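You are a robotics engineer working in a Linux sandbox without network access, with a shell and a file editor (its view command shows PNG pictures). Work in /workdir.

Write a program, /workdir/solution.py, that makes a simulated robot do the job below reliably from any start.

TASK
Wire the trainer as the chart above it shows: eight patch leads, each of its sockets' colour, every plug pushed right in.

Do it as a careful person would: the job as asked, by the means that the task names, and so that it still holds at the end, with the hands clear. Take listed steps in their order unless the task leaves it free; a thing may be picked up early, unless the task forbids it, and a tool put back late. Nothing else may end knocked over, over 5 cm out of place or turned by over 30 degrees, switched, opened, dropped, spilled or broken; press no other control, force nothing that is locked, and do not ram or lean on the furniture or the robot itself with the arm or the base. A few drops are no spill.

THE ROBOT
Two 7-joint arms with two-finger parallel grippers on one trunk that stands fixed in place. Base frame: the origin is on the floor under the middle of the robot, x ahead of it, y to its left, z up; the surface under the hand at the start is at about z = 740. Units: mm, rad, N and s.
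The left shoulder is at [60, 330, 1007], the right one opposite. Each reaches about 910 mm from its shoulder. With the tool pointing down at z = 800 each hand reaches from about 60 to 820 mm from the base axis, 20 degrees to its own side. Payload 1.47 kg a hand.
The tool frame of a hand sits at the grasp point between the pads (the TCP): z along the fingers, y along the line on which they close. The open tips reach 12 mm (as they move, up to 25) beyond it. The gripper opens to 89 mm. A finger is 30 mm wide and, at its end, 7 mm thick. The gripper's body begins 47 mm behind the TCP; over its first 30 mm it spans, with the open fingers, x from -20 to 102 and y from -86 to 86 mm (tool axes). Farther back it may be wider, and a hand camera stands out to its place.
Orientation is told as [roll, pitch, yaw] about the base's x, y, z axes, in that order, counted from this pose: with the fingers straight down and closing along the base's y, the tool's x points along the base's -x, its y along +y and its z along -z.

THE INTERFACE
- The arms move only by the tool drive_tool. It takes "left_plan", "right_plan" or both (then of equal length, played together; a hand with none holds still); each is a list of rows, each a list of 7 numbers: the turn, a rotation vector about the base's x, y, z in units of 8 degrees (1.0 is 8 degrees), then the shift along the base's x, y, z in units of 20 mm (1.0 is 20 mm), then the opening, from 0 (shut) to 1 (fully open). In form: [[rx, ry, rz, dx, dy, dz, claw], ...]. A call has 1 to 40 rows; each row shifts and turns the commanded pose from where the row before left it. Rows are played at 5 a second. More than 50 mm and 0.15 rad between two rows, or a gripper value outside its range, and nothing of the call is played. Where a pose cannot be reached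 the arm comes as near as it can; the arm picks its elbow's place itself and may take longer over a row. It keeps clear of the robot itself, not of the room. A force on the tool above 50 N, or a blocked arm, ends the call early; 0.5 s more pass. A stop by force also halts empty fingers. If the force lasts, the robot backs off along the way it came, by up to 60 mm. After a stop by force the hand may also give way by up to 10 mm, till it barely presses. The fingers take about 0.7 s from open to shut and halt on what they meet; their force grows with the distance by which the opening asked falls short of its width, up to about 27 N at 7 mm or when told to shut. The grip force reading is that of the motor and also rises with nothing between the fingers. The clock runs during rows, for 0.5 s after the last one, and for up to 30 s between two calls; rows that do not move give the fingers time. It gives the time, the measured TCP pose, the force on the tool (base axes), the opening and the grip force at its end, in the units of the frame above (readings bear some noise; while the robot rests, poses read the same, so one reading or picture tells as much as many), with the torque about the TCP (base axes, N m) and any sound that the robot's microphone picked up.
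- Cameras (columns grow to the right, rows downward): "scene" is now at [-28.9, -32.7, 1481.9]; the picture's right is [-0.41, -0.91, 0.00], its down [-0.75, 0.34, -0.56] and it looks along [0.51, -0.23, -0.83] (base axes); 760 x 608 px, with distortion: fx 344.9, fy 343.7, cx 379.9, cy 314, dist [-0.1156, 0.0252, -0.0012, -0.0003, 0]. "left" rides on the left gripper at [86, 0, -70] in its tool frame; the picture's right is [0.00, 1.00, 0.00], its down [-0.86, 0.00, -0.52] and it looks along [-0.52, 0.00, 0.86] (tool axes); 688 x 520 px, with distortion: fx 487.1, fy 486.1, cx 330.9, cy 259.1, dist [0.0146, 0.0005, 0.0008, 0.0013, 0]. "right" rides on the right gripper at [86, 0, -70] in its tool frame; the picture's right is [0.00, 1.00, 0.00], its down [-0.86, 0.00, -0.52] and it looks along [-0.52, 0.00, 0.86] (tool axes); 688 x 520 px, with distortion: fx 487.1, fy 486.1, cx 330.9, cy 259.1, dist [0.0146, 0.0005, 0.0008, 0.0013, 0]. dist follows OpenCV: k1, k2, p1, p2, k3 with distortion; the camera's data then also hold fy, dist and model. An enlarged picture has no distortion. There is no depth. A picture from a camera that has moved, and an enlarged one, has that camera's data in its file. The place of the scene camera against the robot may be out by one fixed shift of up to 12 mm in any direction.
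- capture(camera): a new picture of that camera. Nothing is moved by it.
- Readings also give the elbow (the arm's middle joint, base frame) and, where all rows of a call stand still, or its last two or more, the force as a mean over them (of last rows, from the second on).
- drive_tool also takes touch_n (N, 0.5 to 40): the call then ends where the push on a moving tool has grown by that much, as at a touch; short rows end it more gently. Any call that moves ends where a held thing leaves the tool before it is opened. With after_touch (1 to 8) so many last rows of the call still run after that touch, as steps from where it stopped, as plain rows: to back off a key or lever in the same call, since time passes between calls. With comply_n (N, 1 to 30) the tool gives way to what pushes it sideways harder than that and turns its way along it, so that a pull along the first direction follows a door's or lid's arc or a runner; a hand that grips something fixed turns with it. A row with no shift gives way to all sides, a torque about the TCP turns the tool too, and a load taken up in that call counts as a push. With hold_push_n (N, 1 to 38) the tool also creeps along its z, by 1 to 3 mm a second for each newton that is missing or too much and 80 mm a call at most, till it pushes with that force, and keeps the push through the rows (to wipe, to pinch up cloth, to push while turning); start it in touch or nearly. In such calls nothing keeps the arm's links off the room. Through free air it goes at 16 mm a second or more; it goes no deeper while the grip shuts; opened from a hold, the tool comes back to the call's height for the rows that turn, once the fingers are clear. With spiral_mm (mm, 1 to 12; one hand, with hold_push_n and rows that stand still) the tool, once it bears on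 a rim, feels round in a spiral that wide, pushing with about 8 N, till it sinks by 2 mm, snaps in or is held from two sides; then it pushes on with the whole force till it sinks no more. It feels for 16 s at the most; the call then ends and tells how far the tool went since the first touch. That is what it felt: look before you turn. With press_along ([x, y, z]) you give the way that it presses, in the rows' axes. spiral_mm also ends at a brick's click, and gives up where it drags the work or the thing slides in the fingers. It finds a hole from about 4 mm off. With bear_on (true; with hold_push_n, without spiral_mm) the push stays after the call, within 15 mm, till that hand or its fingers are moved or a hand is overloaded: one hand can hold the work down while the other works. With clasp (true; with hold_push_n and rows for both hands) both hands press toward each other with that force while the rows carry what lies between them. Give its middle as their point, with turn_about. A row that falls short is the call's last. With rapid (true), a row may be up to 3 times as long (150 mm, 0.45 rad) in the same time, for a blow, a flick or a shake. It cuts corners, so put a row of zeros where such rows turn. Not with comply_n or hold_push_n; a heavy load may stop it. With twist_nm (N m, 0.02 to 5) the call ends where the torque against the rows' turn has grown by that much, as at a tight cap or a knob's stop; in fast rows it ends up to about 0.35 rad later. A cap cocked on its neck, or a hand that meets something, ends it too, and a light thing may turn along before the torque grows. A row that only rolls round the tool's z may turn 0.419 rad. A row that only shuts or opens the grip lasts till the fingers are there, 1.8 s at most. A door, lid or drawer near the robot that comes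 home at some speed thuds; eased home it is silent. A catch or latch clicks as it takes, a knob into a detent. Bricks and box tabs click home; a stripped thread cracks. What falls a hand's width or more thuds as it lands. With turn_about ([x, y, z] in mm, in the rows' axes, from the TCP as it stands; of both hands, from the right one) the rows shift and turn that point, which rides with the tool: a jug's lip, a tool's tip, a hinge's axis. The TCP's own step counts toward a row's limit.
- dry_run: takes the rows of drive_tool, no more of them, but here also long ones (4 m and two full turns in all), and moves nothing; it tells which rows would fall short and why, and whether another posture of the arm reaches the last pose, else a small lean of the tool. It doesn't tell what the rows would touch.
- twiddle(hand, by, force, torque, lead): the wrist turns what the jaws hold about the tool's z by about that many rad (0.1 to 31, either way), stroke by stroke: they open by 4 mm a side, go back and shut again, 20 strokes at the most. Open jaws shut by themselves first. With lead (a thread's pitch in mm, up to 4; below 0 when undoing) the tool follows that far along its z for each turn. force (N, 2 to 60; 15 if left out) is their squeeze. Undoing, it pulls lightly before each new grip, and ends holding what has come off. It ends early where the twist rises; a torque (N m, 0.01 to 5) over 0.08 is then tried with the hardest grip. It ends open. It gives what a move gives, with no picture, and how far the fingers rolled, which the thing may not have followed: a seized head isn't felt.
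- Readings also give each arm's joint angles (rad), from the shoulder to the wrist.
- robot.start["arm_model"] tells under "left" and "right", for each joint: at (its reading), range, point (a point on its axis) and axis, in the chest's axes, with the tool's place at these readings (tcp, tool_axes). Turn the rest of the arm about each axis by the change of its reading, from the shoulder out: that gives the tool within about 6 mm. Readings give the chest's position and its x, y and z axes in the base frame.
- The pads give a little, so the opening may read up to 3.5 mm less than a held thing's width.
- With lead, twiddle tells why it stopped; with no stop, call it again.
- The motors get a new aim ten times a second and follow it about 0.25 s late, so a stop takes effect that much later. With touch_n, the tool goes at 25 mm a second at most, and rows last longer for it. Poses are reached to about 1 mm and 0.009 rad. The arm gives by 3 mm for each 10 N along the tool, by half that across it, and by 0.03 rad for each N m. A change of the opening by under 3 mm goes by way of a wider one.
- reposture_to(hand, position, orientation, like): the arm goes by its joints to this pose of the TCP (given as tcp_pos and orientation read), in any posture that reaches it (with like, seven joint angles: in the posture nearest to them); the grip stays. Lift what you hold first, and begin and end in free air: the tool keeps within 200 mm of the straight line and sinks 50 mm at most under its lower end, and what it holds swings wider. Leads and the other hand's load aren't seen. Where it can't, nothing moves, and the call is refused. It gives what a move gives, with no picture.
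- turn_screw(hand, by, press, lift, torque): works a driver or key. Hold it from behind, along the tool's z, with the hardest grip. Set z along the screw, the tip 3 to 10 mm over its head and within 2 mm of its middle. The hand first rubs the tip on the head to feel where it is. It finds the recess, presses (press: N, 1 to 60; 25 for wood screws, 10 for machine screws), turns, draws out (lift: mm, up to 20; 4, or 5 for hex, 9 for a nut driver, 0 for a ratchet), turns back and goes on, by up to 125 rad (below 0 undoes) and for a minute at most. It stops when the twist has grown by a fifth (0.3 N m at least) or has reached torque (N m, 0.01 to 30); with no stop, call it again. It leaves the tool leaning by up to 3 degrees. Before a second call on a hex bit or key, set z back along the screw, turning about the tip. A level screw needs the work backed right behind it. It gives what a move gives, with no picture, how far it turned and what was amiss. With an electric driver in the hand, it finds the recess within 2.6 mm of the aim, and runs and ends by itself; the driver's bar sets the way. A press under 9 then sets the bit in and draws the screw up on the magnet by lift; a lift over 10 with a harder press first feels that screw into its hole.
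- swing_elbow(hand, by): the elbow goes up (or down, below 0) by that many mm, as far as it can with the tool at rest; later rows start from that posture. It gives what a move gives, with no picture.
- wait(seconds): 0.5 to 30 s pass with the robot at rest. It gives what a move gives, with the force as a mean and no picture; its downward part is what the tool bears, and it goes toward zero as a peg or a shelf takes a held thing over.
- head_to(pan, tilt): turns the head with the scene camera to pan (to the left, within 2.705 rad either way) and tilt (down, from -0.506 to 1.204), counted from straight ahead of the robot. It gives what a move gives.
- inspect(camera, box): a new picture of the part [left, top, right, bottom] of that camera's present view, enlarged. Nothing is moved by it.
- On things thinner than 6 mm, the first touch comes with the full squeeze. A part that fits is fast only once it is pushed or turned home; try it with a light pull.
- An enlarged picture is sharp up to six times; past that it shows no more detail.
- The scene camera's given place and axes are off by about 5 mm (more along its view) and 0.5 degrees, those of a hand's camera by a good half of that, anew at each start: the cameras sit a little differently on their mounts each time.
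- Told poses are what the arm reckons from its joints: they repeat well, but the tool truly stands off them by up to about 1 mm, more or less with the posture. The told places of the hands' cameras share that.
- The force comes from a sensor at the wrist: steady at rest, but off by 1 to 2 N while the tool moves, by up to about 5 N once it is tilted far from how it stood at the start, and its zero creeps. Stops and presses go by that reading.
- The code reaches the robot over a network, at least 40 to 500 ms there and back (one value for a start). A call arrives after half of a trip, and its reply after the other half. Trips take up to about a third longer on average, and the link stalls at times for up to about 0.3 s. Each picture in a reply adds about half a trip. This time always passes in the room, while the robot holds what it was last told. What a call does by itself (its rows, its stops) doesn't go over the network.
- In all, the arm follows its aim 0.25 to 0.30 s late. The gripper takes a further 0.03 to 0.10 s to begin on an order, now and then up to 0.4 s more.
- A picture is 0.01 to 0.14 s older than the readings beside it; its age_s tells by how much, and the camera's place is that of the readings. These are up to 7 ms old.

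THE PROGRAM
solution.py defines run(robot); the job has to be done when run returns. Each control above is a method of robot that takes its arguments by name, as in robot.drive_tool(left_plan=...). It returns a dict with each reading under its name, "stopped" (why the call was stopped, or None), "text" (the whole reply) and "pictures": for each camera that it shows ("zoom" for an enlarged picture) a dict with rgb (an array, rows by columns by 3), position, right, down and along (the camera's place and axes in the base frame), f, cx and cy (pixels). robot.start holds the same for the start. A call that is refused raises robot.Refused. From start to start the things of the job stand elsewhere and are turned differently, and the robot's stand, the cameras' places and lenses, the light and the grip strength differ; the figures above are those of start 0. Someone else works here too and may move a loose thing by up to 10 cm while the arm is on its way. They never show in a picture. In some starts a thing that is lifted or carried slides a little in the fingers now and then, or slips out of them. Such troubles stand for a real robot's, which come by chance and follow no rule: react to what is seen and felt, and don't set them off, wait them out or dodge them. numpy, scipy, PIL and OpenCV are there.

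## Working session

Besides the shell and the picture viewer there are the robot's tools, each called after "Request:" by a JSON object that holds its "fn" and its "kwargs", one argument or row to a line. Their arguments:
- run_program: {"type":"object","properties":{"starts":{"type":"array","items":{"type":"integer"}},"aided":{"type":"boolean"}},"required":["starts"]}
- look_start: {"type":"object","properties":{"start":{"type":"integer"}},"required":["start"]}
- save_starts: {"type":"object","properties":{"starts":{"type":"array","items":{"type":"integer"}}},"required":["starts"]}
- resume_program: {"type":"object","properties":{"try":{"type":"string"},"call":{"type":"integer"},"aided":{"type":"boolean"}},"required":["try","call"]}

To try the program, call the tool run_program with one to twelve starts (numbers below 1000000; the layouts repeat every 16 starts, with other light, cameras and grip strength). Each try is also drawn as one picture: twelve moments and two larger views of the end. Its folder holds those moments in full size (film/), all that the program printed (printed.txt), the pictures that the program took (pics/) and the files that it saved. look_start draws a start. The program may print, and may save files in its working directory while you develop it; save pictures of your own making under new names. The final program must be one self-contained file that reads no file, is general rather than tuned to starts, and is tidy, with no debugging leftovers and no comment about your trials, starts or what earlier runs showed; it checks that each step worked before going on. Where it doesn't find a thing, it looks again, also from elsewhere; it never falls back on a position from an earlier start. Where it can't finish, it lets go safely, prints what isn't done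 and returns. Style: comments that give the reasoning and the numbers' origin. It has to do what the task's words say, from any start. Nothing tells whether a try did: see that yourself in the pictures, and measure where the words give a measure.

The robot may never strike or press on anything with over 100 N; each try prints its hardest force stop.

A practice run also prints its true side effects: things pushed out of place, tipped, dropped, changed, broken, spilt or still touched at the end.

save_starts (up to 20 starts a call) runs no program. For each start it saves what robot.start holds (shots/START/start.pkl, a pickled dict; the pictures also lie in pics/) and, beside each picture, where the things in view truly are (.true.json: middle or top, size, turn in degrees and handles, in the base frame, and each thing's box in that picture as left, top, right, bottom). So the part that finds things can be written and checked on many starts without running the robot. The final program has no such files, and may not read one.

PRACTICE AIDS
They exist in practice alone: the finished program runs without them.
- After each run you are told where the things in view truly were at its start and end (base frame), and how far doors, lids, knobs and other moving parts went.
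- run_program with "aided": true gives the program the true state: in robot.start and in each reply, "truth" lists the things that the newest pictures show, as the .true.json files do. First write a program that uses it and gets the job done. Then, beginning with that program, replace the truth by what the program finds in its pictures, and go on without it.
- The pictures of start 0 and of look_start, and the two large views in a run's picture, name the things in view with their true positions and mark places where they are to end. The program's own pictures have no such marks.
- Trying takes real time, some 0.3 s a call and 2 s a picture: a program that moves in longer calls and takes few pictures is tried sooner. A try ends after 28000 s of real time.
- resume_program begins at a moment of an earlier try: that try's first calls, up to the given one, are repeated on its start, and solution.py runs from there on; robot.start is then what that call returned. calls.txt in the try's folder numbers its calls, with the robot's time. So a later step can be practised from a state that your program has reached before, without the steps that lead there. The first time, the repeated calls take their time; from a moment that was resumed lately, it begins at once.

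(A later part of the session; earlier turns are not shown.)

```bash
cd /workdir && cat src/50_rig.py src/10_geometry.py dev/devlib.py
```

```text
class Setback(Exception):
    """A step didn't work. The job then gets clear, looks again and goes on from what it finds."""


class Plan:
    """Ways for an arm through a line of poses: the postures in which they begin and end, and the
    cost of the worst posture on each. `pose` is the last pose, `cost` that of the best way."""

    def __init__(self, hand, first, last, costs, pose):
        self.hand, self.first, self.last, self.costs, self.pose = hand, first, last, costs, pose
        self.cost = costs.min(initial=np.inf)

    @classmethod
    def none(cls, hand):
        return cls(hand, np.zeros((0, 7)), np.zeros((0, 7)), np.zeros(0), None)


class Rig:
    """The robot's controls, in terms of poses (position, axes) and postures."""

    def __init__(self, robot):
        self.robot, self.now = robot, dict(robot.start)
        self.arms = {h: Arm(robot.start, h) for h in HANDS}
        self.claw = {h: float(np.clip(self.width(h) / FULL_OPEN, 0, 1)) for h in HANDS}
        self.aim = {h: self.pose(h) for h in HANDS}     # the commanded poses, from which rows count
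        self.parked = set()
        self.bench = None
        self.cords = np.zeros((0, 4))       # spheres round the plugged leads, which free travel keeps off
        self.sounds = ""                    # what has been heard since this was last emptied
        self.rng = np.random.default_rng(2)
        self.mounts = {}
        for hand in HANDS:
            picture = self.picture(hand)
            self.mounts[hand] = Mount(picture, self.pose(hand))
            self.mounts[hand].learn(picture, self.width(hand))

    def call(self, name, **args):
        try:
            reply = getattr(self.robot, name)(**args)
        except self.robot.Refused as refusal:
            DEV_log("refused", refusal)  # DEV
            raise Setback("%s was refused: %s" % (name, refusal))
        self.now.update(reply)
        self.sounds += "".join(line for line in reply["text"].splitlines() if line.startswith("heard"))
        DEV_call(self, name, args, reply)  # DEV
        return reply

    def pose(self, hand):
        return (np.array(self.now[hand + "_tcp_pos"], float),
                Rotation.from_euler("xyz", self.now[hand + "_orientation"]).as_matrix() @ TOOL_DOWN)

    def joints(self, hand):
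        return np.array(self.now[hand + "_joint angles"], float)

    def width(self, hand):
        return self.now[hand + "_grip_width"]

    def force(self, hand):
        return np.array(self.now[hand + "_ft_force"], float)

    def picture(self, camera):
        return self.call("capture", camera=camera)["pictures"][camera]

    def look(self, hand):
        picture, mount = self.picture(hand), self.mounts[hand]
        if not mount.known and self.width(hand) > FULL_OPEN - 3:
            mount.learn(picture, self.width(hand))
        return mount.view(picture, self.pose(hand), self.width(hand))

    def zoom(self, box):
        return View(self.call("inspect", camera="scene", box=[int(b) for b in box])["pictures"]["zoom"])

    def drive(self, hand, poses, speed=150.0, opening=None, rest=0, gently=False, **options):
        """Move the tool along straight lines through the poses, at about `speed` mm/s; `gently`, so
        that a hanging lead doesn't swing. Returns False if the move was stopped."""
        if opening is not None:
            self.claw[hand] = float(np.clip(opening / FULL_OPEN, 0, 1))
        path = [self.aim[hand]]
        for goal in poses:
            path += line_of_poses(path[-1], goal, min(speed / 5, 45), min(speed / 1100 + 0.02, 0.14))
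        path = (eased(path) if gently else path) + path[-1:] * rest
        for part in (path[k:k + 41] for k in range(0, len(path) - 1, 40)):
            rows = [[*(Rotation.from_matrix(b[1] @ a[1].T).as_rotvec(degrees=True) / 8).tolist(),
                     *((b[0] - a[0]) / 20).tolist(), self.claw[hand]] for a, b in zip(part, part[1:])]
            reply = self.call("drive_tool", **{hand + "_plan": rows}, **options)
            self.aim[hand] = part[-1]
            if "on the row's line" in reply["text"]:
                # After a touch the commanded pose stays on the way, as far along as the tool got.
                fine = part[:1] + [p for a, b in zip(part, part[1:]) for p in line_of_poses(a, b, 0.2)]
                self.aim[hand] = min(fine, key=lambda p: np.linalg.norm(p[0] - self.pose(hand)[0]))
            elif reply["stopped"] or "now the measured" in reply["text"]:
                self.aim[hand] = self.pose(hand)
            DEV_err(self, hand)  # DEV
            if reply["stopped"]:
                return False
        return True

    def grip(self, hand, opening):
        self.drive(hand, [], opening=opening, rest=1)

    def reposture(self, hand, q):
        """Go to a posture by the joints. False if the robot refuses."""
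        position, axes = self.arms[hand].pose(q)
        try:
            reply = self.call("reposture_to", hand=hand, position=position.tolist(), like=list(map(float, q)),
                              orientation=Rotation.from_matrix(axes @ TOOL_DOWN).as_euler("xyz").tolist())
        except Setback:
            return False
        self.aim[hand] = self.pose(hand) if reply["stopped"] else (position, axes)
        DEV_err(self, hand)  # DEV
        if reply["stopped"]:
            raise Setback("the %s arm was stopped: %s" % (hand, reply["stopped"]))
        return True

    def gaps(self, hand, Q, travelling=False):
        """Clearance of the links and of the hand. A plan for later leaves out an arm that will be
        parked by then, and the cords, between which the fingers have to work."""
        centres, radii = self.arms[OTHER[hand]].bulk(self.joints(OTHER[hand]))
        if travelling:
            centres, radii = np.vstack([centres, self.cords[:, :3]]), np.r_[radii, self.cords[:, 3]]
        return self.arms[hand].clearance(Q, self.bench, (centres, radii) if travelling or OTHER[hand] in self.parked else None)

    def posture_cost(self, hand, Q, hand_gap):
        links, tool = self.gaps(hand, Q)
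        cost = self.arms[hand].strain(Q) + np.clip(40 - links, 0, None) / 15
        return np.where((links > 8) & (tool > hand_gap), cost, np.inf)

    def plan(self, hand, poses, hand_gap=2.0, keep=20):
        """The ways in which an arm can carry its tool along straight lines through the poses."""
        Q = self.arms[hand].postures(poses[0], self.joints(hand))
        costs, chosen = self.posture_cost(hand, Q, hand_gap) if len(Q) else np.zeros(0), []
        for k in np.argsort(costs):
            if np.isfinite(costs[k]) and all(np.abs(Q[k] - Q[j]).max() > 0.3 for j in chosen):
                chosen.append(k)
        chosen = chosen[:keep]
        return self.extend(Plan(hand, Q[chosen], Q[chosen], costs[chosen], poses[0]), poses[1:], hand_gap)

    def extend(self, plan, poses, hand_gap=2.0):
        """The ways of a plan that get on through further poses."""
        for pose in poses:
            if not len(plan.costs):
                break
            steps, good = self.arms[plan.hand].follow(plan.last, line_of_poses(plan.pose, pose, 35, 0.2))
            along = self.posture_cost(plan.hand, steps.reshape(-1, 7), hand_gap).reshape(steps.shape[:2])
            costs = np.maximum(plan.costs, along.max(0))
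            good &= np.isfinite(costs)
            plan = Plan(plan.hand, plan.first[good], steps[-1][good], costs[good], pose)
        return plan

    def can_drive(self, hand, poses):
        """Whether the arm gets through these poses from its present posture."""
        here = self.joints(hand)[None]
        return self.extend(Plan(hand, here, here, np.zeros(1), self.aim[hand]), poses, 0.0).cost < np.inf

    def swivel_costs(self, starts, plan, anchor):
        """What it costs to go from each of some postures to each beginning of a plan by turning all
        joints evenly, with a plug in hand whose cord ends at `anchor`. The tool must keep near the
        straight way and turn little more than it has to, else the cord winds round the fingers."""
        share, shape = np.linspace(0, 1, 9)[:, None], (len(starts), len(plan.first), 9)
        Q = starts[:, None, None] + (plan.first - starts[:, None])[:, :, None] * share
        tcp, axes = (v.reshape(shape + v.shape[1:]) for v in self.arms[plan.hand].chain(Q.reshape(-1, 7))[:2])

        def angles(A, B):
            return np.arccos(np.clip(((A * B).sum((-2, -1)) - 1) / 2, -1, 1))

        held = usual_hold(None)
        stray = np.linalg.norm(tcp - tcp[:, :, :1] * (1 - share) - tcp[:, :, -1:] * share, axis=3).max(2)
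        detour = angles(axes[:, :, 1:], axes[:, :, :-1]).sum(2) - angles(axes[:, :, 0], axes[:, :, -1])
        stretch = np.linalg.norm(tcp + axes @ held.at(PLUG_LEN) - anchor, axis=3).max(2)
        height = self.bench.gap(tcp + axes @ held.at(-PIN_LEN)).min(2)
        costs = (stray / 80) ** 2 + (detour / 0.6) ** 2 + np.clip(stretch - 230, 0, None) / 10 + np.clip(65 - height, 0, None) / 6
        costs[(costs > 12) | (stretch > CORD_LEN - 5) | (axes[..., 2, 2].max(2) > 0.2)] = np.inf
        near = np.isfinite(costs)
        if near.any():
            links, tool = self.gaps(plan.hand, Q[near].reshape(-1, 7))
            costs[near] += np.where(((links > 8) & (tool > 12)).reshape(-1, 9).all(1), 0, np.inf)
        return costs + plan.costs

    def link(self, plan, following, anchor):
        """The ways of a plan from whose end the arm can swivel on into another plan."""
        if max(plan.cost, following.cost) == np.inf:
            return Plan.none(plan.hand)
        costs = np.maximum(plan.costs, self.swivel_costs(plan.last, following, anchor).min(1))
        good = np.isfinite(costs)
        return Plan(plan.hand, plan.first[good], plan.last[good], costs[good], following.pose)

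    def swivel(self, plan, anchor):
        """Turn the hand, with a plug in it, to the beginning of a plan."""
        for skip in range(3):
            costs = self.swivel_costs(self.joints(plan.hand)[None], plan, anchor)[0]
            k = np.argsort(costs)[min(skip, len(costs) - 1)]
            DEV_log("swivel", round(costs[k], 1), round(plan.costs[k], 1), self.joints(plan.hand), plan.first[k])  # DEV
            if costs[k] < np.inf and self.leg(plan.hand, plan.first[k]):
                return
        raise Setback("the %s hand can't be turned with the lead in it" % plan.hand)

    def effort(self, hand, Q):
        """A cost for the way from the present posture: the big joints count most."""
        return np.linalg.norm((Q - self.joints(hand)) * [1, 1, 0.8, 0.8, 0.5, 0.5, 0.35], axis=-1)

    def route(self, hand, goal):
        """Postures to pass on the way to `goal`, each reached by turning all joints evenly.
        None if no way is found."""
        arm, start = self.arms[hand], self.joints(hand)
        links, tool = self.gaps(hand, np.array([start, goal]), True)
        need_links, need_tool = min(15, links.min() - 3), min(35, tool.min() - 3)

        def clear(A, B):
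            n = int(np.abs(B - A).max() / 0.12) + 3
            Q = (A + (B - A) * np.linspace(0, 1, n)[:, None, None]).reshape(-1, 7)
            links, tool = self.gaps(hand, Q, True)
            return ((links > need_links) & (tool > need_tool)).reshape(n, -1).all(0)

        if clear(start[None], goal[None])[0]:
            return [goal]
        for spread in (0.2, 0.35, 0.6, 0.6, 1.0, 1.0):
            # Postures strewn about the straight way; one, or two in turn, are tried as a detour.
            share = self.rng.uniform(0.1, 0.9, (400, 1))
            via = np.clip(start + (goal - start) * share + self.rng.normal(size=(400, 7)) * spread,
                          arm.limits[:, 0] + 0.15, arm.limits[:, 1] - 0.15)
            via = via[clear(via, via)]
            via = via[np.argsort(np.linalg.norm(via - start, axis=1) + np.linalg.norm(via - goal, axis=1))[:60]]
            if not len(via):
                continue
            first, last = clear(start[None], via), clear(via, goal[None])
            if (first & last).any():
                return [via[(first & last).argmax()], goal]
            pairs = np.array([(a, b) for a in via[first][:10] for b in via[last][:10]])
            if len(pairs):
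                linked = clear(pairs[:, 0], pairs[:, 1])
                if linked.any():
                    return [*pairs[linked.argmax()], goal]
        return None

    def travel(self, hand, goals, costs):
        """Go through free air to the best of these postures that has a way to it. False if none has."""
        for k in np.argsort(costs + 0.7 * self.effort(hand, goals))[:4]:
            stops = self.route(hand, goals[k])
            if stops is not None and all(self.leg(hand, q) for q in stops):
                return True
        return False

    def leg(self, hand, q, splits=2):
        """reposture_to strays from an even turn of the joints where that takes the tool 200 mm
        off the straight line or 50 mm under it, so such a leg is halved."""
        start = self.joints(hand)
        if np.abs(q - start).max() < 0.02:
            return True
        path = self.arms[hand].chain(np.linspace(start, q, 11))[0]
        stray = np.linalg.norm(path - np.linspace(path[0], path[-1], 11), axis=1).max()
        if stray < 170 and path[:, 2].min() > path[[0, -1], 2].min() - 40 and self.reposture(hand, q):
            return np.abs(self.joints(hand) - q).max() < 0.6
        return splits > 0 and self.leg(hand, (self.joints(hand) + q) / 2, splits - 1) and self.leg(hand, q, splits - 1)

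    def reach(self, hand, options):
        """Travel to the best of [(pose, cost)] in free air."""
        goals, costs = np.zeros((0, 7)), np.zeros(0)
        for pose, extra in sorted(options, key=lambda o: o[1]):
            if len(goals) and (costs + 0.7 * self.effort(hand, goals)).min() < extra + 0.7:
                break
            plan = self.plan(hand, [pose], 30, keep=5)
            if len(plan.costs):
                clear = np.minimum(*self.gaps(hand, plan.first, True)) > 8
                goals, costs = np.vstack([goals, plan.first[clear]]), np.r_[costs, plan.costs[clear] + extra]
        return self.travel(hand, goals, costs)

    def look_at(self, hand, target, distance, tilts=(15, 30, 45), swing=20):
        """A picture of a point from above, tilted toward the wall by one of `tilts`, or None."""
        mount, options = self.mounts[hand], []
        for tilt, turned in itertools.product(tilts, (0, -swing, swing, -2 * swing, 2 * swing)):
            way = turn(UP, turned) @ self.bench.way([1, 0, 0])
            along = np.sin(np.radians(tilt)) * way - np.cos(np.radians(tilt)) * UP
            right = np.cross(UP, way)
            axes = np.column_stack([right, np.cross(along, right), along]) @ mount.axes.T
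            options.append(((target - along * distance - axes @ mount.eye, axes),
                            abs(tilt - tilts[0]) / 20 + abs(turned) / 25))
        return self.look(hand) if self.reach(hand, options) else None


import copy
import itertools
from collections import namedtuple

import numpy as np
import cv2
from scipy import ndimage
from scipy.optimize import least_squares, linear_sum_assignment
from scipy.spatial.transform import Rotation

UP = np.array([0.0, 0.0, 1.0])
TOOL_DOWN = np.diag([-1.0, 1.0, -1.0])   # tool axes (columns) at roll = pitch = yaw = 0
HANDS = ("left", "right")
OTHER, SIDE = {"left": "right", "right": "left"}, {"left": 1, "right": -1}
BENCH_Z = 740.0                          # from the task: where to begin seeking the trainer

# The trainer and its bench, measured from camera pictures (mm). The bench frame has its origin
# on the bench under the middle of the sloping face, x toward the wall, y to the left, z up.
PITCH, ROW_GAP, RING_R = 42.0, 84.0, 9.0
FACE_Z = 90.0                            # height of the face's middle
FACE_N = np.array([-1.0, 0.0, 1.0]) / np.sqrt(2)     # the face slopes at 45 degrees
FACE_UP = np.array([1.0, 0.0, 1.0]) / np.sqrt(2)
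BOX_FRONT, BOX_BACK, BOX_SIDE, BOX_TOP = -68.0, 120.0, 184.0, 159.0
BENCH_FRONT, BENCH_BACK, BENCH_SIDE = -255.0, 240.0, 728.0
# The chart is a board behind the trainer that leans back by 22 degrees.
CHART_FOOT, CHART_UP, CHART_SIDE = np.array([121.0, 0.0, 150.0]), np.array([0.375, 0.0, 0.927]), 210.0
# Sockets 0-7 are the upper row and 8-15 the lower one, each from left to right.
SOCKETS = np.array([FACE_Z * UP + row * ROW_GAP * FACE_UP + [0, (3.5 - i) * PITCH, 0]
                    for row in (0.5, -0.5) for i in range(8)])

# A plug, along its axis from the front face of its body (mm), measured from close pictures.
PIN_LEN, BODY_LEN, PLUG_LEN, BODY_R, TAIL_R = 16.0, 31.0, 42.0, 6.5, 2.8
CORD_LEN = 280.0

# The lower corner of a nearly shut finger pad on the camera's side, in the tool frame.
PAD_CORNER = np.array([15.0, 0.0, 25.0])
FULL_OPEN = 89.0


def unit(v):
    v = np.asarray(v, float)
    return v / np.linalg.norm(v, axis=-1, keepdims=True)


def turn(axis, degrees):
    return Rotation.from_rotvec(unit(axis) * np.radians(degrees)).as_matrix()


def angle_between(Ra, Rb):
    return Rotation.from_matrix(Ra @ Rb.T).magnitude()


def hold_frame(pin, back, slant):
    """Tool axes that hold a plug pointing along `pin`, with the hand on the side `back` of it
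    and `slant` degrees between pin and fingers. The camera is then behind the plug."""
    pin = unit(pin)
    back = unit(back - pin * (back @ pin))
    c, s = np.cos(np.radians(slant)), np.sin(np.radians(slant))
    z, x = c * pin - s * back, -s * pin - c * back
    return np.column_stack([x, np.cross(z, x), z])


def line_of_poses(a, b, step=15.0, step_rad=0.08):
    """Evenly spaced poses (position, axes) after a, up to and including b."""
    rv = Rotation.from_matrix(b[1] @ a[1].T).as_rotvec()
    n = max(1, int(np.ceil(max(np.linalg.norm(b[0] - a[0]) / step, np.linalg.norm(rv) / step_rad))))
    return [(a[0] + (b[0] - a[0]) * k / n, Rotation.from_rotvec(rv * k / n).as_matrix() @ a[1])
            for k in range(1, n + 1)]


def eased(path):
    """The poses of successive rows, each step spread over one second, and that twice. A hanging lead
    is a pendulum with a period of about a second, which such a move leaves at rest.
    The path may turn about one axis only."""
    steps = np.array([[*(b[0] - a[0]), *Rotation.from_matrix(b[1] @ a[1].T).as_rotvec()] for a, b in zip(path, path[1:])])
    second = np.ones(5) / 5
    sums = np.cumsum([np.convolve(np.convolve(s, second), second) for s in steps.T], axis=1).T
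    return path[:1] + [(path[0][0] + s[:3], Rotation.from_rotvec(s[3:]).as_matrix() @ path[0][1]) for s in sums]


class Bench:
    """Where the bench frame lies in the robot's base frame."""

    def __init__(self, origin, yaw):
        self.origin, self.yaw = np.array(origin, float), float(yaw)
        self.axes = turn(UP, np.degrees(yaw))

    def point(self, p):
        return self.origin + np.asarray(p, float) @ self.axes.T

    def way(self, d):
        return np.asarray(d, float) @ self.axes.T

    def local(self, p):
        return (np.asarray(p, float) - self.origin) @ self.axes

    @staticmethod
    def trainer_gap(q):
        """Distance of bench-frame points from the trainer's case (negative inside)."""
        over_face = (q - FACE_Z * UP) @ FACE_N
        profile = np.maximum.reduce([over_face, BOX_FRONT - q[..., 0], q[..., 0] - BOX_BACK,
                                     q[..., 2] - BOX_TOP])
        side = np.abs(q[..., 1]) - BOX_SIDE
        return np.where((profile > 0) & (side > 0), np.hypot(profile, side), np.maximum(profile, side))

    def gap(self, p):
        """Distance of base-frame points from bench top, trainer, chart, back wall and left wall."""
        q = self.local(p)
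        chart = np.hypot(np.maximum((q - CHART_FOOT) @ np.cross(CHART_UP, [0, 1, 0]), 0),
                         np.maximum(np.abs(q[..., 1]) - CHART_SIDE, 0))
        return np.minimum.reduce([q[..., 2], BENCH_BACK - 10 - q[..., 0], BENCH_SIDE - q[..., 1],
                                  self.trainer_gap(q), chart - 10])


import time, pickle
np.set_printoptions(precision=2, suppress=True, linewidth=170)
DEV = {"t": time.time(), "t0": time.time(), "n": 0, "verbose": True}
def DEV_log(*a):
    with open(DEV.get("file", "log.txt"), "a") as f: print(f"[{DEV['n']} {DEV.get('clock', 0):.0f}s {time.time()-DEV['t0']:.0f}r]", *a, file=f)
def DEV_call(rig, name, args, reply):
    DEV["n"] += 1; DEV["name"]=name; t = time.time(); c = rig.now.get("clock", 0)
    if reply.get("pictures"):
        keep = {k: v for k, v in rig.now.items() if k not in ("pictures", "arm_model", "text")}
        keep["pictures"] = {k: {**p, "rgb": cv2.imencode(".jpg", p["rgb"][..., ::-1], [1, 97, cv2.IMWRITE_JPEG_SAMPLING_FACTOR, cv2.IMWRITE_JPEG_SAMPLING_FACTOR_444])[1]} for k, p in reply["pictures"].items()}
        keep["mounts"] = {h: (m.eye, m.axes) for h, m in getattr(rig, "mounts", {}).items()}
        b = getattr(rig, "bench", None); keep["bench"] = b and (b.origin, b.yaw)
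        pickle.dump(keep, open(f"c{DEV['n']:04d}.pkl", "wb"))
    if DEV["verbose"] or reply.get("stopped"):
        h = args.get("hand") or ("left" if "left_plan" in args else "right" if "right_plan" in args else None)
        if h: DEV_log("   ", name, h, f"{c-DEV.get('clock',0):.1f}s {t-DEV['t']:.1f}r", rig.pose(h)[0], "F", rig.force(h), "w", rig.width(h), "q", rig.joints(h), (reply.get("stopped") or "").replace("the force on the tool changed by as much as was asked; the commanded pose now lies on the row's line, as far along as the tool got","TOUCH")[:300],
            [l for l in reply.get("text","").splitlines() if not l.startswith(("left_","right_","chest","head ","clock","truth","stopped"))] or "")
    DEV["t"] = t; DEV["clock"] = c
def DEV_err(rig,hand):
    p,a=rig.pose(hand); q,b=rig.aim[hand]
    with open("err.txt","a") as f: print(DEV['n'],DEV['name'],*(p-q).round(2),round(np.degrees(angle_between(a,b)),2),round(float(np.linalg.norm(rig.force(hand))),1),int(bool(rig.now.get("stopped"))),file=f)
def DEV_shot(job):
    rig=job.rig
    if "box" not in DEV:
        v=View(rig.picture("scene")); uv=v.project(job.bench.point([[x,y,z] for x,z in ((-260,0),(70,180)) for y in (-330,330)]))
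        DEV["box"]=[*np.maximum(uv.min(0),0),*np.minimum(uv.max(0),v.size)]
    rig.zoom(DEV["box"]); DEV_log("shot")
def DEV_truth(job,way):
    if "truth" not in job.rig.robot.start or not DEV.get("truth"): return
    r=job.rig.robot.capture(camera=way.hand); hole=job.bench.point(SOCKETS[way.socket])
    t=[x for x in r.get("truth",[]) if x["name"].endswith("plug") and np.linalg.norm(np.array(x["centre"])-hole)<30]
    DEV_log("truth",way.socket,[(x["centre"],x.get("foot_top_z"),x.get("tilt")) for x in t])
```

```bash
cd /workdir && cat src/20_arm.py src/30_camera.py; cat dev/sum.sh dev/lg.sh dev/pv.py dev/off.py
```

```text
class Arm:
    """Kinematics of one arm from robot.start["arm_model"], with spheres for its bulk.

    drive_tool solves the joints locally and stalls at a joint's end, so postures are chosen here."""

    # Spheres: (index of the joint that carries it, offset from that joint's point with all joints
    # at zero, radius). The radii are generous guesses from the scene camera's view of the arm.
    LINK_BALLS = [(1, (0, 0, 110), 68), (1, (0, 0, 200), 62), (3, (0, 0, 0), 100),
                  (3, (-77, 0, 95), 68), (3, (-77, 0, 180), 55), (3, (-77, 0, 260), 62),
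                  (4, (0, 0, 0), 80), (5, (-76, 0, 0), 58), (5, (-76, 0, 60), 48)]
    # Spheres in the tool frame: flange, body, cable box, knuckles, camera and its bracket, fingers.
    HAND_BALLS = [((0, 0, -140), 42), ((0, 22, -100), 38), ((0, -22, -100), 38),
                  ((0, 50, -125), 25), ((0, -50, -125), 25), ((0, 30, -55), 22), ((0, -30, -55), 22),
                  ((86, 0, -72), 22), ((60, 0, -105), 16), ((0, 0, -15), 20), ((0, 0, 10), 10)]

    def __init__(self, start, hand):
        model, chest = start["arm_model"][hand], np.array(start["chest position"], float)
        self.hand = hand
        self.limits = np.array(model["range"], float)
        # Beyond these the wrist folds into the forearm, and the forearm into the upper arm.
        self.limits[5, 1] = min(self.limits[5, 1], 2.45)
        self.limits[3, 1] = min(self.limits[3, 1], 3.0)
        self._set(np.array(model["point"]) + chest, unit(model["axis"]), np.array(model["tcp"]) + chest,
                  Rotation.from_matrix(np.array(model["tool_axes"]).T).as_matrix())
        tcp, axes, points, joint_axes, _ = self.chain(-np.array([model["at"]], float))
        self._set(points[0], joint_axes[0], tcp[0], axes[0])
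        self.shoulder = self.points[0]
        self.radii = np.array([b[2] for b in self.LINK_BALLS] + [b[1] for b in self.HAND_BALLS], float)
        self.rng = np.random.default_rng(1)

    def _set(self, points, axes, tcp, tool):
        self.points, self.axes, self.tcp, self.tool = points, axes, tcp, tool
        self.skew = [np.cross(np.eye(3), a) for a in axes]

    def chain(self, Q):
        """For postures Q (n x 7): TCP, tool axes, joint points, joint axes and link rotations."""
        R, t = np.broadcast_to(np.eye(3), (len(Q), 3, 3)), np.zeros((len(Q), 3))
        points, axes, links = [], [], []
        sin, cos = np.sin(Q), np.cos(Q)
        for i, K in enumerate(self.skew):
            p = R @ self.points[i] + t
            points.append(p)
            axes.append(R @ self.axes[i])
            R = R @ (np.eye(3) + sin[:, i, None, None] * K + (1 - cos[:, i, None, None]) * (K @ K))
            t = p - R @ self.points[i]
            links.append(R)
        return R @ self.tcp + t, R @ self.tool, np.stack(points, 1), np.stack(axes, 1), links

    def pose(self, q):
        tcp, axes = self.chain(np.array([q], float))[:2]
        return tcp[0], axes[0]

    def balls(self, Q):
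        tcp, axes, points, _, links = self.chain(Q)
        return np.stack([points[:, j] + links[j] @ np.array(o, float) for j, o, _ in self.LINK_BALLS]
                        + [tcp + axes @ np.array(o, float) for o, _ in self.HAND_BALLS], 1)

    @staticmethod
    def _jacobian(tcp, points, axes):
        # Lengths count in units of 300 mm, so that they weigh about as much as radians.
        return np.concatenate([np.cross(axes, tcp[:, None] - points) / 300, axes], 2).transpose(0, 2, 1)

    def solve(self, pose, Q, rounds=40):
        """Damped least squares from each posture of Q. Returns the postures and which arrived."""
        Q = np.array(Q, float)
        low, high = self.limits[:, 0] + 0.06, self.limits[:, 1] - 0.06
        for _ in range(rounds + 1):
            tcp, R, points, axes, _ = self.chain(Q)
            miss = np.hstack([(pose[0] - tcp) / 300,
                              Rotation.from_matrix(pose[1] @ R.transpose(0, 2, 1)).as_rotvec()])
            size = np.linalg.norm(miss, axis=1, keepdims=True)
            if size.max() < 5e-4:
                break
            J = self._jacobian(tcp, points, axes)
            # A joint near its end is moved less, and the spare freedom is used to lead it away.
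            near = np.clip(1 - (high - Q) / 0.4, 0, 1) - np.clip(1 - (Q - low) / 0.4, 0, 1)
            away = -0.25 * near * np.abs(near) * np.minimum(1, 8 * size)
            W = J * (1.02 - np.abs(near) ** 2)[:, None]
            want = miss * np.minimum(1, 0.5 / (size + 1e-9)) - (J @ away[..., None])[..., 0]
            dual = np.linalg.solve(W @ J.transpose(0, 2, 1) + 4e-4 * np.eye(6), want[..., None])
            step = away + (W.transpose(0, 2, 1) @ dual)[..., 0]
            Q = np.clip(Q + step / np.maximum(1, np.abs(step).max(1, keepdims=True) / 0.6), low, high)
        return Q, size[:, 0] < 2e-3

    def postures(self, pose, near=None, count=72):
        """A spread of postures that reach the pose."""
        if np.linalg.norm(pose[0] - 247 * pose[1][:, 2] - self.shoulder) > 725:
            return np.zeros((0, 7))     # the wrist, 247 mm behind the TCP, is out of reach
        seeds = self.rng.uniform([-2.6, -1.2, -2.6, 1.0, -3, -1.3, -3], [2.6, 1.2, 2.6, 2.5, 3, 1.9, 3], (count, 7))
        if near is not None:
            seeds[:count // 3] = near + self.rng.normal(size=(count // 3, 7)) * 0.45
            seeds[0] = near
        Q, ok = self.solve(pose, np.clip(seeds, *self.limits.T))
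        return Q[ok]

    def follow(self, Q, poses):
        """Carry postures along a line of poses. Returns all steps (poses x n x 7) and which got through."""
        steps, good = [], np.ones(len(Q), bool)
        for pose in poses:
            nxt, ok = self.solve(pose, Q, 8)
            good &= ok & (np.abs(nxt - Q).max(1) < 0.45)
            Q = nxt
            steps.append(Q)
        return np.array(steps), good

    def strain(self, Q):
        """A cost that grows near the ends of the joints and near singular postures."""
        tcp, _, points, axes, _ = self.chain(Q)
        weakest = np.linalg.svd(self._jacobian(tcp, points, axes), compute_uv=False)[:, -1]
        room = np.minimum(Q - self.limits[:, 0], self.limits[:, 1] - Q)
        return (6 * (np.clip(1 - room / 0.45, 0, 1) ** 2).sum(1)
                + 8 * np.clip(1 - weakest / 0.25, 0, 1) ** 2)

    def clearance(self, Q, bench, other=None):
        """Per posture: how far the links, and how far the hand, stay from the room and the robot."""
        B, r, n = self.balls(Q), self.radii, len(self.LINK_BALLS)
        gap = bench.gap(B) if bench is not None else B[..., 2] - 900
        # The mast of the head stands at x = -100; the arm's own column is under its shoulder.
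        gap = np.minimum(gap, np.hypot(B[..., 0] + 100, B[..., 1]) - np.where(B[..., 2] > 1350, 130, 60))
        column = B[:, 3:] - self.shoulder
        column[..., 2] = np.maximum(column[..., 2], 0)
        gap[:, 3:] = np.minimum(gap[:, 3:], np.linalg.norm(column, axis=2) - 85)
        upper = np.linalg.norm(B[:, 6:, None] - B[:, None, :3], axis=3) - r[:3]
        gap[:, 6:] = np.minimum(gap[:, 6:], upper.min(2))
        fore = np.linalg.norm(B[:, n:, None] - B[:, None, 3:6], axis=3) - r[3:6]
        gap[:, n:] = np.minimum(gap[:, n:], fore.min(2) + 10)
        if other is not None:
            gap = np.minimum(gap, (np.linalg.norm(B[:, :, None] - other[0], axis=3) - other[1]).min(2) - 15)
        gap -= r
        return gap[:, :n].min(1), gap[:, n:].min(1)

    def bulk(self, q):
        """Centres and radii of the whole arm at a posture, as an obstacle for the other one."""
        column = self.shoulder + np.outer([0, -120, -240], UP)
        return np.vstack([self.balls(np.array([q], float))[0], column]), np.r_[self.radii, 105, 70, 70]


class View:
    """One picture with its camera's place, for going between pixels and the base frame."""

    def __init__(self, picture):
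        self.rgb = np.asarray(picture["rgb"], np.uint8)
        self.eye = np.array(picture["position"], float)
        self.axes = np.column_stack([picture["right"], picture["down"], picture["along"]]).astype(float)
        self.K = np.array([[picture["f"], 0, picture["cx"]],
                           [0, picture.get("fy", picture["f"]), picture["cy"]], [0, 0, 1.0]])
        self.dist = np.array(picture.get("dist", np.zeros(5)), float)
        self.size = np.array(self.rgb.shape[1::-1])
        self.fingers = []       # corners of the solids of the camera's own gripper
        self._colours = None

    def project(self, points):
        p = (np.asarray(points, float) - self.eye) @ self.axes
        n = p[..., :2] / np.maximum(p[..., 2:], 1e-3)
        r2 = np.minimum((n ** 2).sum(-1, keepdims=True), 3.0)
        k1, k2, p1, p2, k3 = self.dist
        x, y = n[..., :1], n[..., 1:]
        n = n * (1 + r2 * (k1 + r2 * (k2 + r2 * k3))) + (r2 < 3.0) * np.concatenate(
            [2 * p1 * x * y + p2 * (r2 + 2 * x * x), p1 * (r2 + 2 * y * y) + 2 * p2 * x * y], -1)
        return np.clip(n * np.diag(self.K)[:2] + self.K[:2, 2], -1e4, 1e4)

    def shows(self, points, margin=0):
        uv = self.project(points)
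        return ((uv >= margin) & (uv <= self.size - 1 - margin)).all(-1)

    def rays(self, pixels):
        n = cv2.undistortPoints(np.asarray(pixels, float).reshape(-1, 1, 2), self.K, self.dist)[:, 0]
        return unit(np.column_stack([n, np.ones(len(n))]) @ self.axes.T)

    def on_plane(self, pixels, point, normal=UP):
        d = self.rays(pixels)
        return self.eye + d * (((point - self.eye) @ normal) / (d @ normal))[:, None]

    def sample(self, image, points):
        """Values of an image at the pixels of base-frame points (a x b x 3); 0 outside it."""
        uv = self.project(points).astype(np.float32)
        return cv2.remap(image, uv[..., 0], uv[..., 1], cv2.INTER_LINEAR)

    def colours(self):
        """For each lead colour, how surely (0 to 1) each pixel has it."""
        if self._colours is None:
            self._colours = colour_maps(self.rgb)
        return self._colours


# Hue (degrees), hue tolerance and least saturation of each colour. Bench, walls and the trainer's
# case stay under these saturations once the picture's colour cast is taken out.
COLOURS = {"red": (0, 22, 0.42), "yellow": (47, 17, 0.45), "green": (140, 35, 0.33), "blue": (217, 20, 0.52)}


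def colour_maps(rgb):
    image = cv2.GaussianBlur(rgb.astype(np.float32), (0, 0), 0.7)
    few = image[::6, ::6].reshape(-1, 3)
    few = few[(few.min(1) > 0.55 * few.max(1)) & (few.max(1) > 50)]
    if len(few) > 100:
        grey = np.median(few / few.mean(1, keepdims=True), axis=0)
        image = image / grey.astype(np.float32) ** 0.7
    hue, sat, val = cv2.split(cv2.cvtColor(image / 255, cv2.COLOR_RGB2HSV))
    lit = np.clip((val - 0.09) / 0.05, 0, 1)
    return {name: (np.clip((tol - np.abs((hue - h + 180) % 360 - 180)) / 8 + 0.5, 0, 1)
                   * np.clip((sat - s) / 0.24 + 0.5, 0, 1) * lit).astype(np.float32)
            for name, (h, tol, s) in COLOURS.items()}


class Mount:
    """The true place of a hand camera on its gripper. The told one is out by a few mm, which is
    more than a socket allows; the open fingers, whose place is known, show by how much."""

    def __init__(self, picture, pose):
        view = View(picture)
        self.eye, self.axes = (view.eye - pose[0]) @ pose[1], pose[1].T @ view.axes
        self.known = False

    def view(self, picture, pose, width):
        view = View(picture)
        view.eye, view.axes = pose[0] + pose[1] @ self.eye, pose[1] @ self.axes
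        tip = 25 - 13 * (width / FULL_OPEN) ** 3        # the fingers swing back as they open
        view.fingers = [pose[0] + np.array([(x, side * (width / 2 + y), tip - z) for x in (-16, 16)
                                            for y, z in ((-1, -1), (8, -1), (24, 42), (-6, 42), (24, 70), (-6, 70))])
                        @ pose[1].T for side in (-1, 1)]
        return view

    @staticmethod
    def finger_edges(width):
        """Outline edges of the open fingers in the tool frame: two ends and a point off the finger.
        They are the fingertip, the pad's end and the pad's far side."""
        edges = []
        for s in (-1, 1):
            y = s * width / 2
            edges += [((15.0, y + s * 3, 11.4), (15.0, y + s * 6, 11.4), (15.0, y + s * 4, 20)),
                      ((6.0, y, 11.4), (-9.0, y, 11.4), (0, y - s * 8, 11.4)),
                      ((-14.5, y, 5.0), (-14.5, y, -7.0), (-14.5, y - s * 8, 0))]
        return np.array(edges)

    def learn(self, picture, width):
        """Fit place and roll to the fingers' outline. False if the background is too dark for it."""
        view = View(picture)
        grey = cv2.GaussianBlur(view.rgb.max(2).astype(np.float32), (0, 0), 0.8)
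        edges = self.finger_edges(width)
        along = np.linspace(0, 1, 9)[:, None]

        def outline(x):
            view.eye, view.axes = self.eye + x[:3], self.axes @ turn(UP, x[3])
            uv = view.project(edges)
            normal = unit((uv[:, 1] - uv[:, 0])[:, ::-1] * [1, -1])
            normal *= np.sign(((uv[:, 2] - uv[:, 0]) * normal).sum(1))[:, None]
            return uv[:, None, 0] + along * (uv[:, None, 1] - uv[:, None, 0]), normal

        def pick(image, uv):
            return cv2.remap(image, *uv.astype(np.float32).transpose(2, 0, 1), cv2.INTER_LINEAR)

        # A coarse search for the offset that puts dark inside the outline and light outside it.
        dark = cv2.GaussianBlur((grey < 0.5 * np.percentile(grey, 60)).astype(np.float32), (0, 0), 2.0)
        normal = outline(np.zeros(4))[1]
        steps = np.arange(-7, 7.1, 0.7)
        tries = np.array([self.axes @ (a, b, c) for a in steps for b in steps for c in steps[::2]])
        uv = view.project(edges[None, :, :2].mean(2) - tries[:, None])
        x = np.r_[tries[(pick(dark, uv - 3 * normal) - pick(dark, uv + 3 * normal)).sum(1).argmax()], 0]
        for span in (7, 4):
            spots, normal = outline(x)
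            t = np.arange(-span, span + 0.1, 0.5)
            uv = (spots[:, :, None] + t[:, None] * normal[:, None, None]).reshape(-1, len(t), 2)
            slope = np.gradient(pick(grey, uv), axis=1)
            weight = np.clip(slope - 0.6 * slope.max(1, keepdims=True), 0, None) + 1e-9
            found = ((uv * weight[..., None]).sum(1) / weight.sum(1, keepdims=True)).reshape(spots.shape)
            sharp = (slope.max(1) > 3).reshape(spots.shape[:2])

            def misfit(x):
                spots, normal = outline(x)
                return np.r_[(((spots - found) * normal[:, None]).sum(2) * sharp).ravel(), x[3]]

            fit = least_squares(misfit, x, loss="soft_l1", f_scale=0.5)
            x = fit.x
        good = sharp & (np.abs(fit.fun[:-1]).reshape(sharp.shape) < 1.2)
        if good.sum(1).min() < 5:
            return False
        self.eye, self.axes, self.known = self.eye + x[:3], self.axes @ turn(UP, x[3]), True
        return True


#!/bin/bash
# sum.sh run start [pattern]
grep -v -e "     reposture_to" -e "     drive_tool" /workdir/runs/$(printf %03d $1)_start$2/log.txt | grep -E "${3:-.}" | cut -c1-${4:-190}
#!/bin/bash
# lg.sh run start from to
awk -v a=$3 -v b=$4 '{n=substr($1,2)+0; if ($1 ~ /^\[[0-9]+$/ && n>=a && n<=b) print}' /workdir/runs/$(printf %03d $1)_start$2/log.txt | sed -e 's/\["[a-z]* joints allow[^"]*",\? \?\]\?//' -e 's/  */ /g' | cut -c1-${5:-210}
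# pv.py cols width run:start:call ... -> tmp/a.png
exec(open('/workdir/dev/off.py').read())
c,w=int(sys.argv[1]),int(sys.argv[2]); ims=[]
for a in sys.argv[3:]:
    r,s,n=map(int,a.split(':'))
    fs=sorted(glob.glob(f'/workdir/runs/{r:03d}_start{s}/c*.pkl')); ns=[int(f[-8:-4]) for f in fs]; n=max(k for k in ns if k<=n)
    v,pose,b,st=load(r,n,s); im=v.rgb[...,::-1].copy()
    if pose is not None: im=im[::-1,::-1].copy()
    h=int(w*520/688); k=min(w/im.shape[1],h/im.shape[0]); im=cv2.resize(im,None,fx=k,fy=k,interpolation=cv2.INTER_AREA)
    o=np.zeros((h,w,3),np.uint8); o[:im.shape[0],:im.shape[1]]=im[:h,:w]; cv2.putText(o,f'{r}:{s}:{n}',(4,14),0,0.5,(0,0,255),1); ims.append(o)
while len(ims)%c: ims.append(ims[0]*0)
cv2.imwrite('/workdir/tmp/a.png',np.vstack([np.hstack(ims[i:i+c]) for i in range(0,len(ims),c)]))
import glob,sys,os
for _f in sorted(glob.glob('/workdir/src/*.py')): exec(compile(open(_f).read(),_f,'exec'))
exec(open('/workdir/dev/devlib.py').read())
def load(run,n,st="*"):
    s=pickle.load(open(glob.glob(f'/workdir/runs/{run:03d}_start{st}/c{n:04d}.pkl')[0],'rb')); (cam,p),=s['pictures'].items(); p['rgb']=cv2.imdecode(p['rgb'],1)[...,::-1].copy(); v=View(p); pose=None
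    if cam in HANDS:
        pose=(np.array(s[cam+'_tcp_pos']),Rotation.from_euler('xyz',s[cam+'_orientation']).as_matrix()@TOOL_DOWN)
        if cam in s['mounts']: m=Mount(p,pose); m.eye,m.axes=s['mounts'][cam]; v=m.view(p,pose,s[cam+'_grip_width'])
    return v,pose,(Bench(*s['bench']) if s['bench'] else None),s
def start(s): return pickle.load(open(f'/workdir/shots/{s}/start.pkl','rb'))
DEV['file']='/dev/stdout'

cols=[{'r':'red','b':'blue','y':'yellow','g':'green'}[k] for k in 'rbyyygggbryygygg']
def draw(v,plugs,mask=None,k=1):
    im=v.rgb[...,::-1].copy()
    if mask is not None: im[mask>0]=im[mask>0]//2
    im=cv2.resize(im,None,fx=k,fy=k,interpolation=cv2.INTER_CUBIC)
    P=lambda p:((v.project(p)+0.5)*k-0.5)
    for p in plugs:
        cv2.polylines(im,[(cv2.convexHull(P(p.rims()).astype(np.float32))*16).astype(np.int32)],True,(255,0,255),1,cv2.LINE_AA,4)
        a,b=P(p.at(np.array([0,-16.]))).astype(int); cv2.line(im,tuple(a),tuple(b),(255,255,0),1); cv2.putText(im,'%.2f'%p.outline,tuple(b),0,0.4,(0,0,0),1)
    return im
```

```bash
cd /workdir && for s in 5 2 14 7; do echo "--- $s"; dev/sum.sh 015 $s "sockets" 200; done; python dev/pv.py 1 900 015:5:566
```

```text
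--- 5
--- 2
--- 14
--- 7grep: /workdir/runs/013_start2/log.txt: No such file or directory
grep: /workdir/runs/013_start14/log.txt: No such file or directory
grep: /workdir/runs/013_start7/log.txt: No such file or directory
```

```bash
cd /workdir && for s in 5 2 14 7 1 3; do echo "--- $s"; dev/sum.sh 15 $s "sockets" 200; done
```

```text
--- 5
[566 962s 1650r] sockets 0:0.99 1:0.99 2:0.99 3:0.97 4:0.11 5:0.98 6:0.98 7:0.99 8:0.99 9:0.99 10:1.00 11:1.00 12:0.98 13:1.00 14:1.00 15:1.00
[727 1232s 2029r] sockets 0:0.99 1:1.00 2:0.48 3:1.00 5:1.00 6:1.00 7:0.99 8:1.00 9:0.82 10:1.00 11:1.00 12:1.00 13:1.00 14:1.00 15:1.00
--- 2
[961 1864s 3054r] sockets 0:1.00 1:1.00 2:1.00 3:1.00 4:0.30 5:1.00 6:1.00 8:1.00 9:0.93 10:1.00 11:1.00 12:1.00 13:0.82 14:1.00 15:1.00
[1067 2050s 3348r] sockets 0:1.00 1:1.00 2:0.76 3:1.00 5:1.00 6:1.00 8:0.99 9:0.75 10:1.00 11:1.00 12:1.00 13:0.80 14:1.00 15:1.00
--- 14
[644 1143s 1701r] sockets 1:1.00 2:0.86 3:1.00 4:0.00 5:1.00 6:1.00 7:1.00 8:1.00 10:1.00 11:1.00 12:1.00 13:0.85 14:1.00 15:1.00
[712 1254s 1901r] sockets 1:0.00 2:0.00 3:1.00 5:1.00 6:0.97 7:0.99 8:0.00 11:1.00 12:1.00 13:0.81 14:1.00 15:1.00
[1040 1796s 2887r] sockets 1:1.00 3:1.00 5:1.00 6:1.00 7:1.00 8:1.00 11:1.00 12:1.00 13:0.85 14:1.00 15:1.00
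--- 7
[877 1629s 2354r] sockets 0:1.00 2:1.00 3:1.00 4:0.35 5:0.99 7:0.98 8:1.00 9:1.00 10:1.00 11:1.00 12:0.72 13:0.84 14:0.98
[998 1867s 2705r] sockets 0:1.00 2:0.96 3:1.00 5:1.00 7:0.99 8:1.00 9:1.00 10:1.00 11:1.00 12:0.76 13:0.87 14:0.99
--- 1
[761 1288s 2211r] sockets 1:1.00 2:0.00 3:1.00 5:0.95 6:1.00 7:1.00 8:1.00 10:1.00 11:1.00 12:1.00 13:1.00 14:1.00 15:1.00
[1141 1961s 3426r] sockets 1:0.99 2:1.00 3:1.00 5:0.99 6:1.00 7:0.99 8:1.00 9:1.00 10:1.00 11:1.00 12:1.00 13:1.00 14:1.00 15:1.00
--- 3
[700 1182s 2002r] sockets 1:1.00 2:0.99 4:0.95 5:0.92 6:0.97 7:0.98 8:0.02 10:1.00 11:1.00 12:0.79 13:0.99 14:1.00 15:1.00
[870 1447s 2595r] sockets 1:0.91 2:0.70 4:0.00 5:0.96 6:0.99 7:0.95 8:0.99 10:0.98 11:0.97 12:0.97 13:0.97 14:0.99 15:0.97
[1098 1778s 3296r] sockets 1:1.00 2:0.66 5:1.00 6:1.00 7:1.00 8:1.00 11:1.00 12:1.00 13:1.00 14:1.00 15:1.00
```

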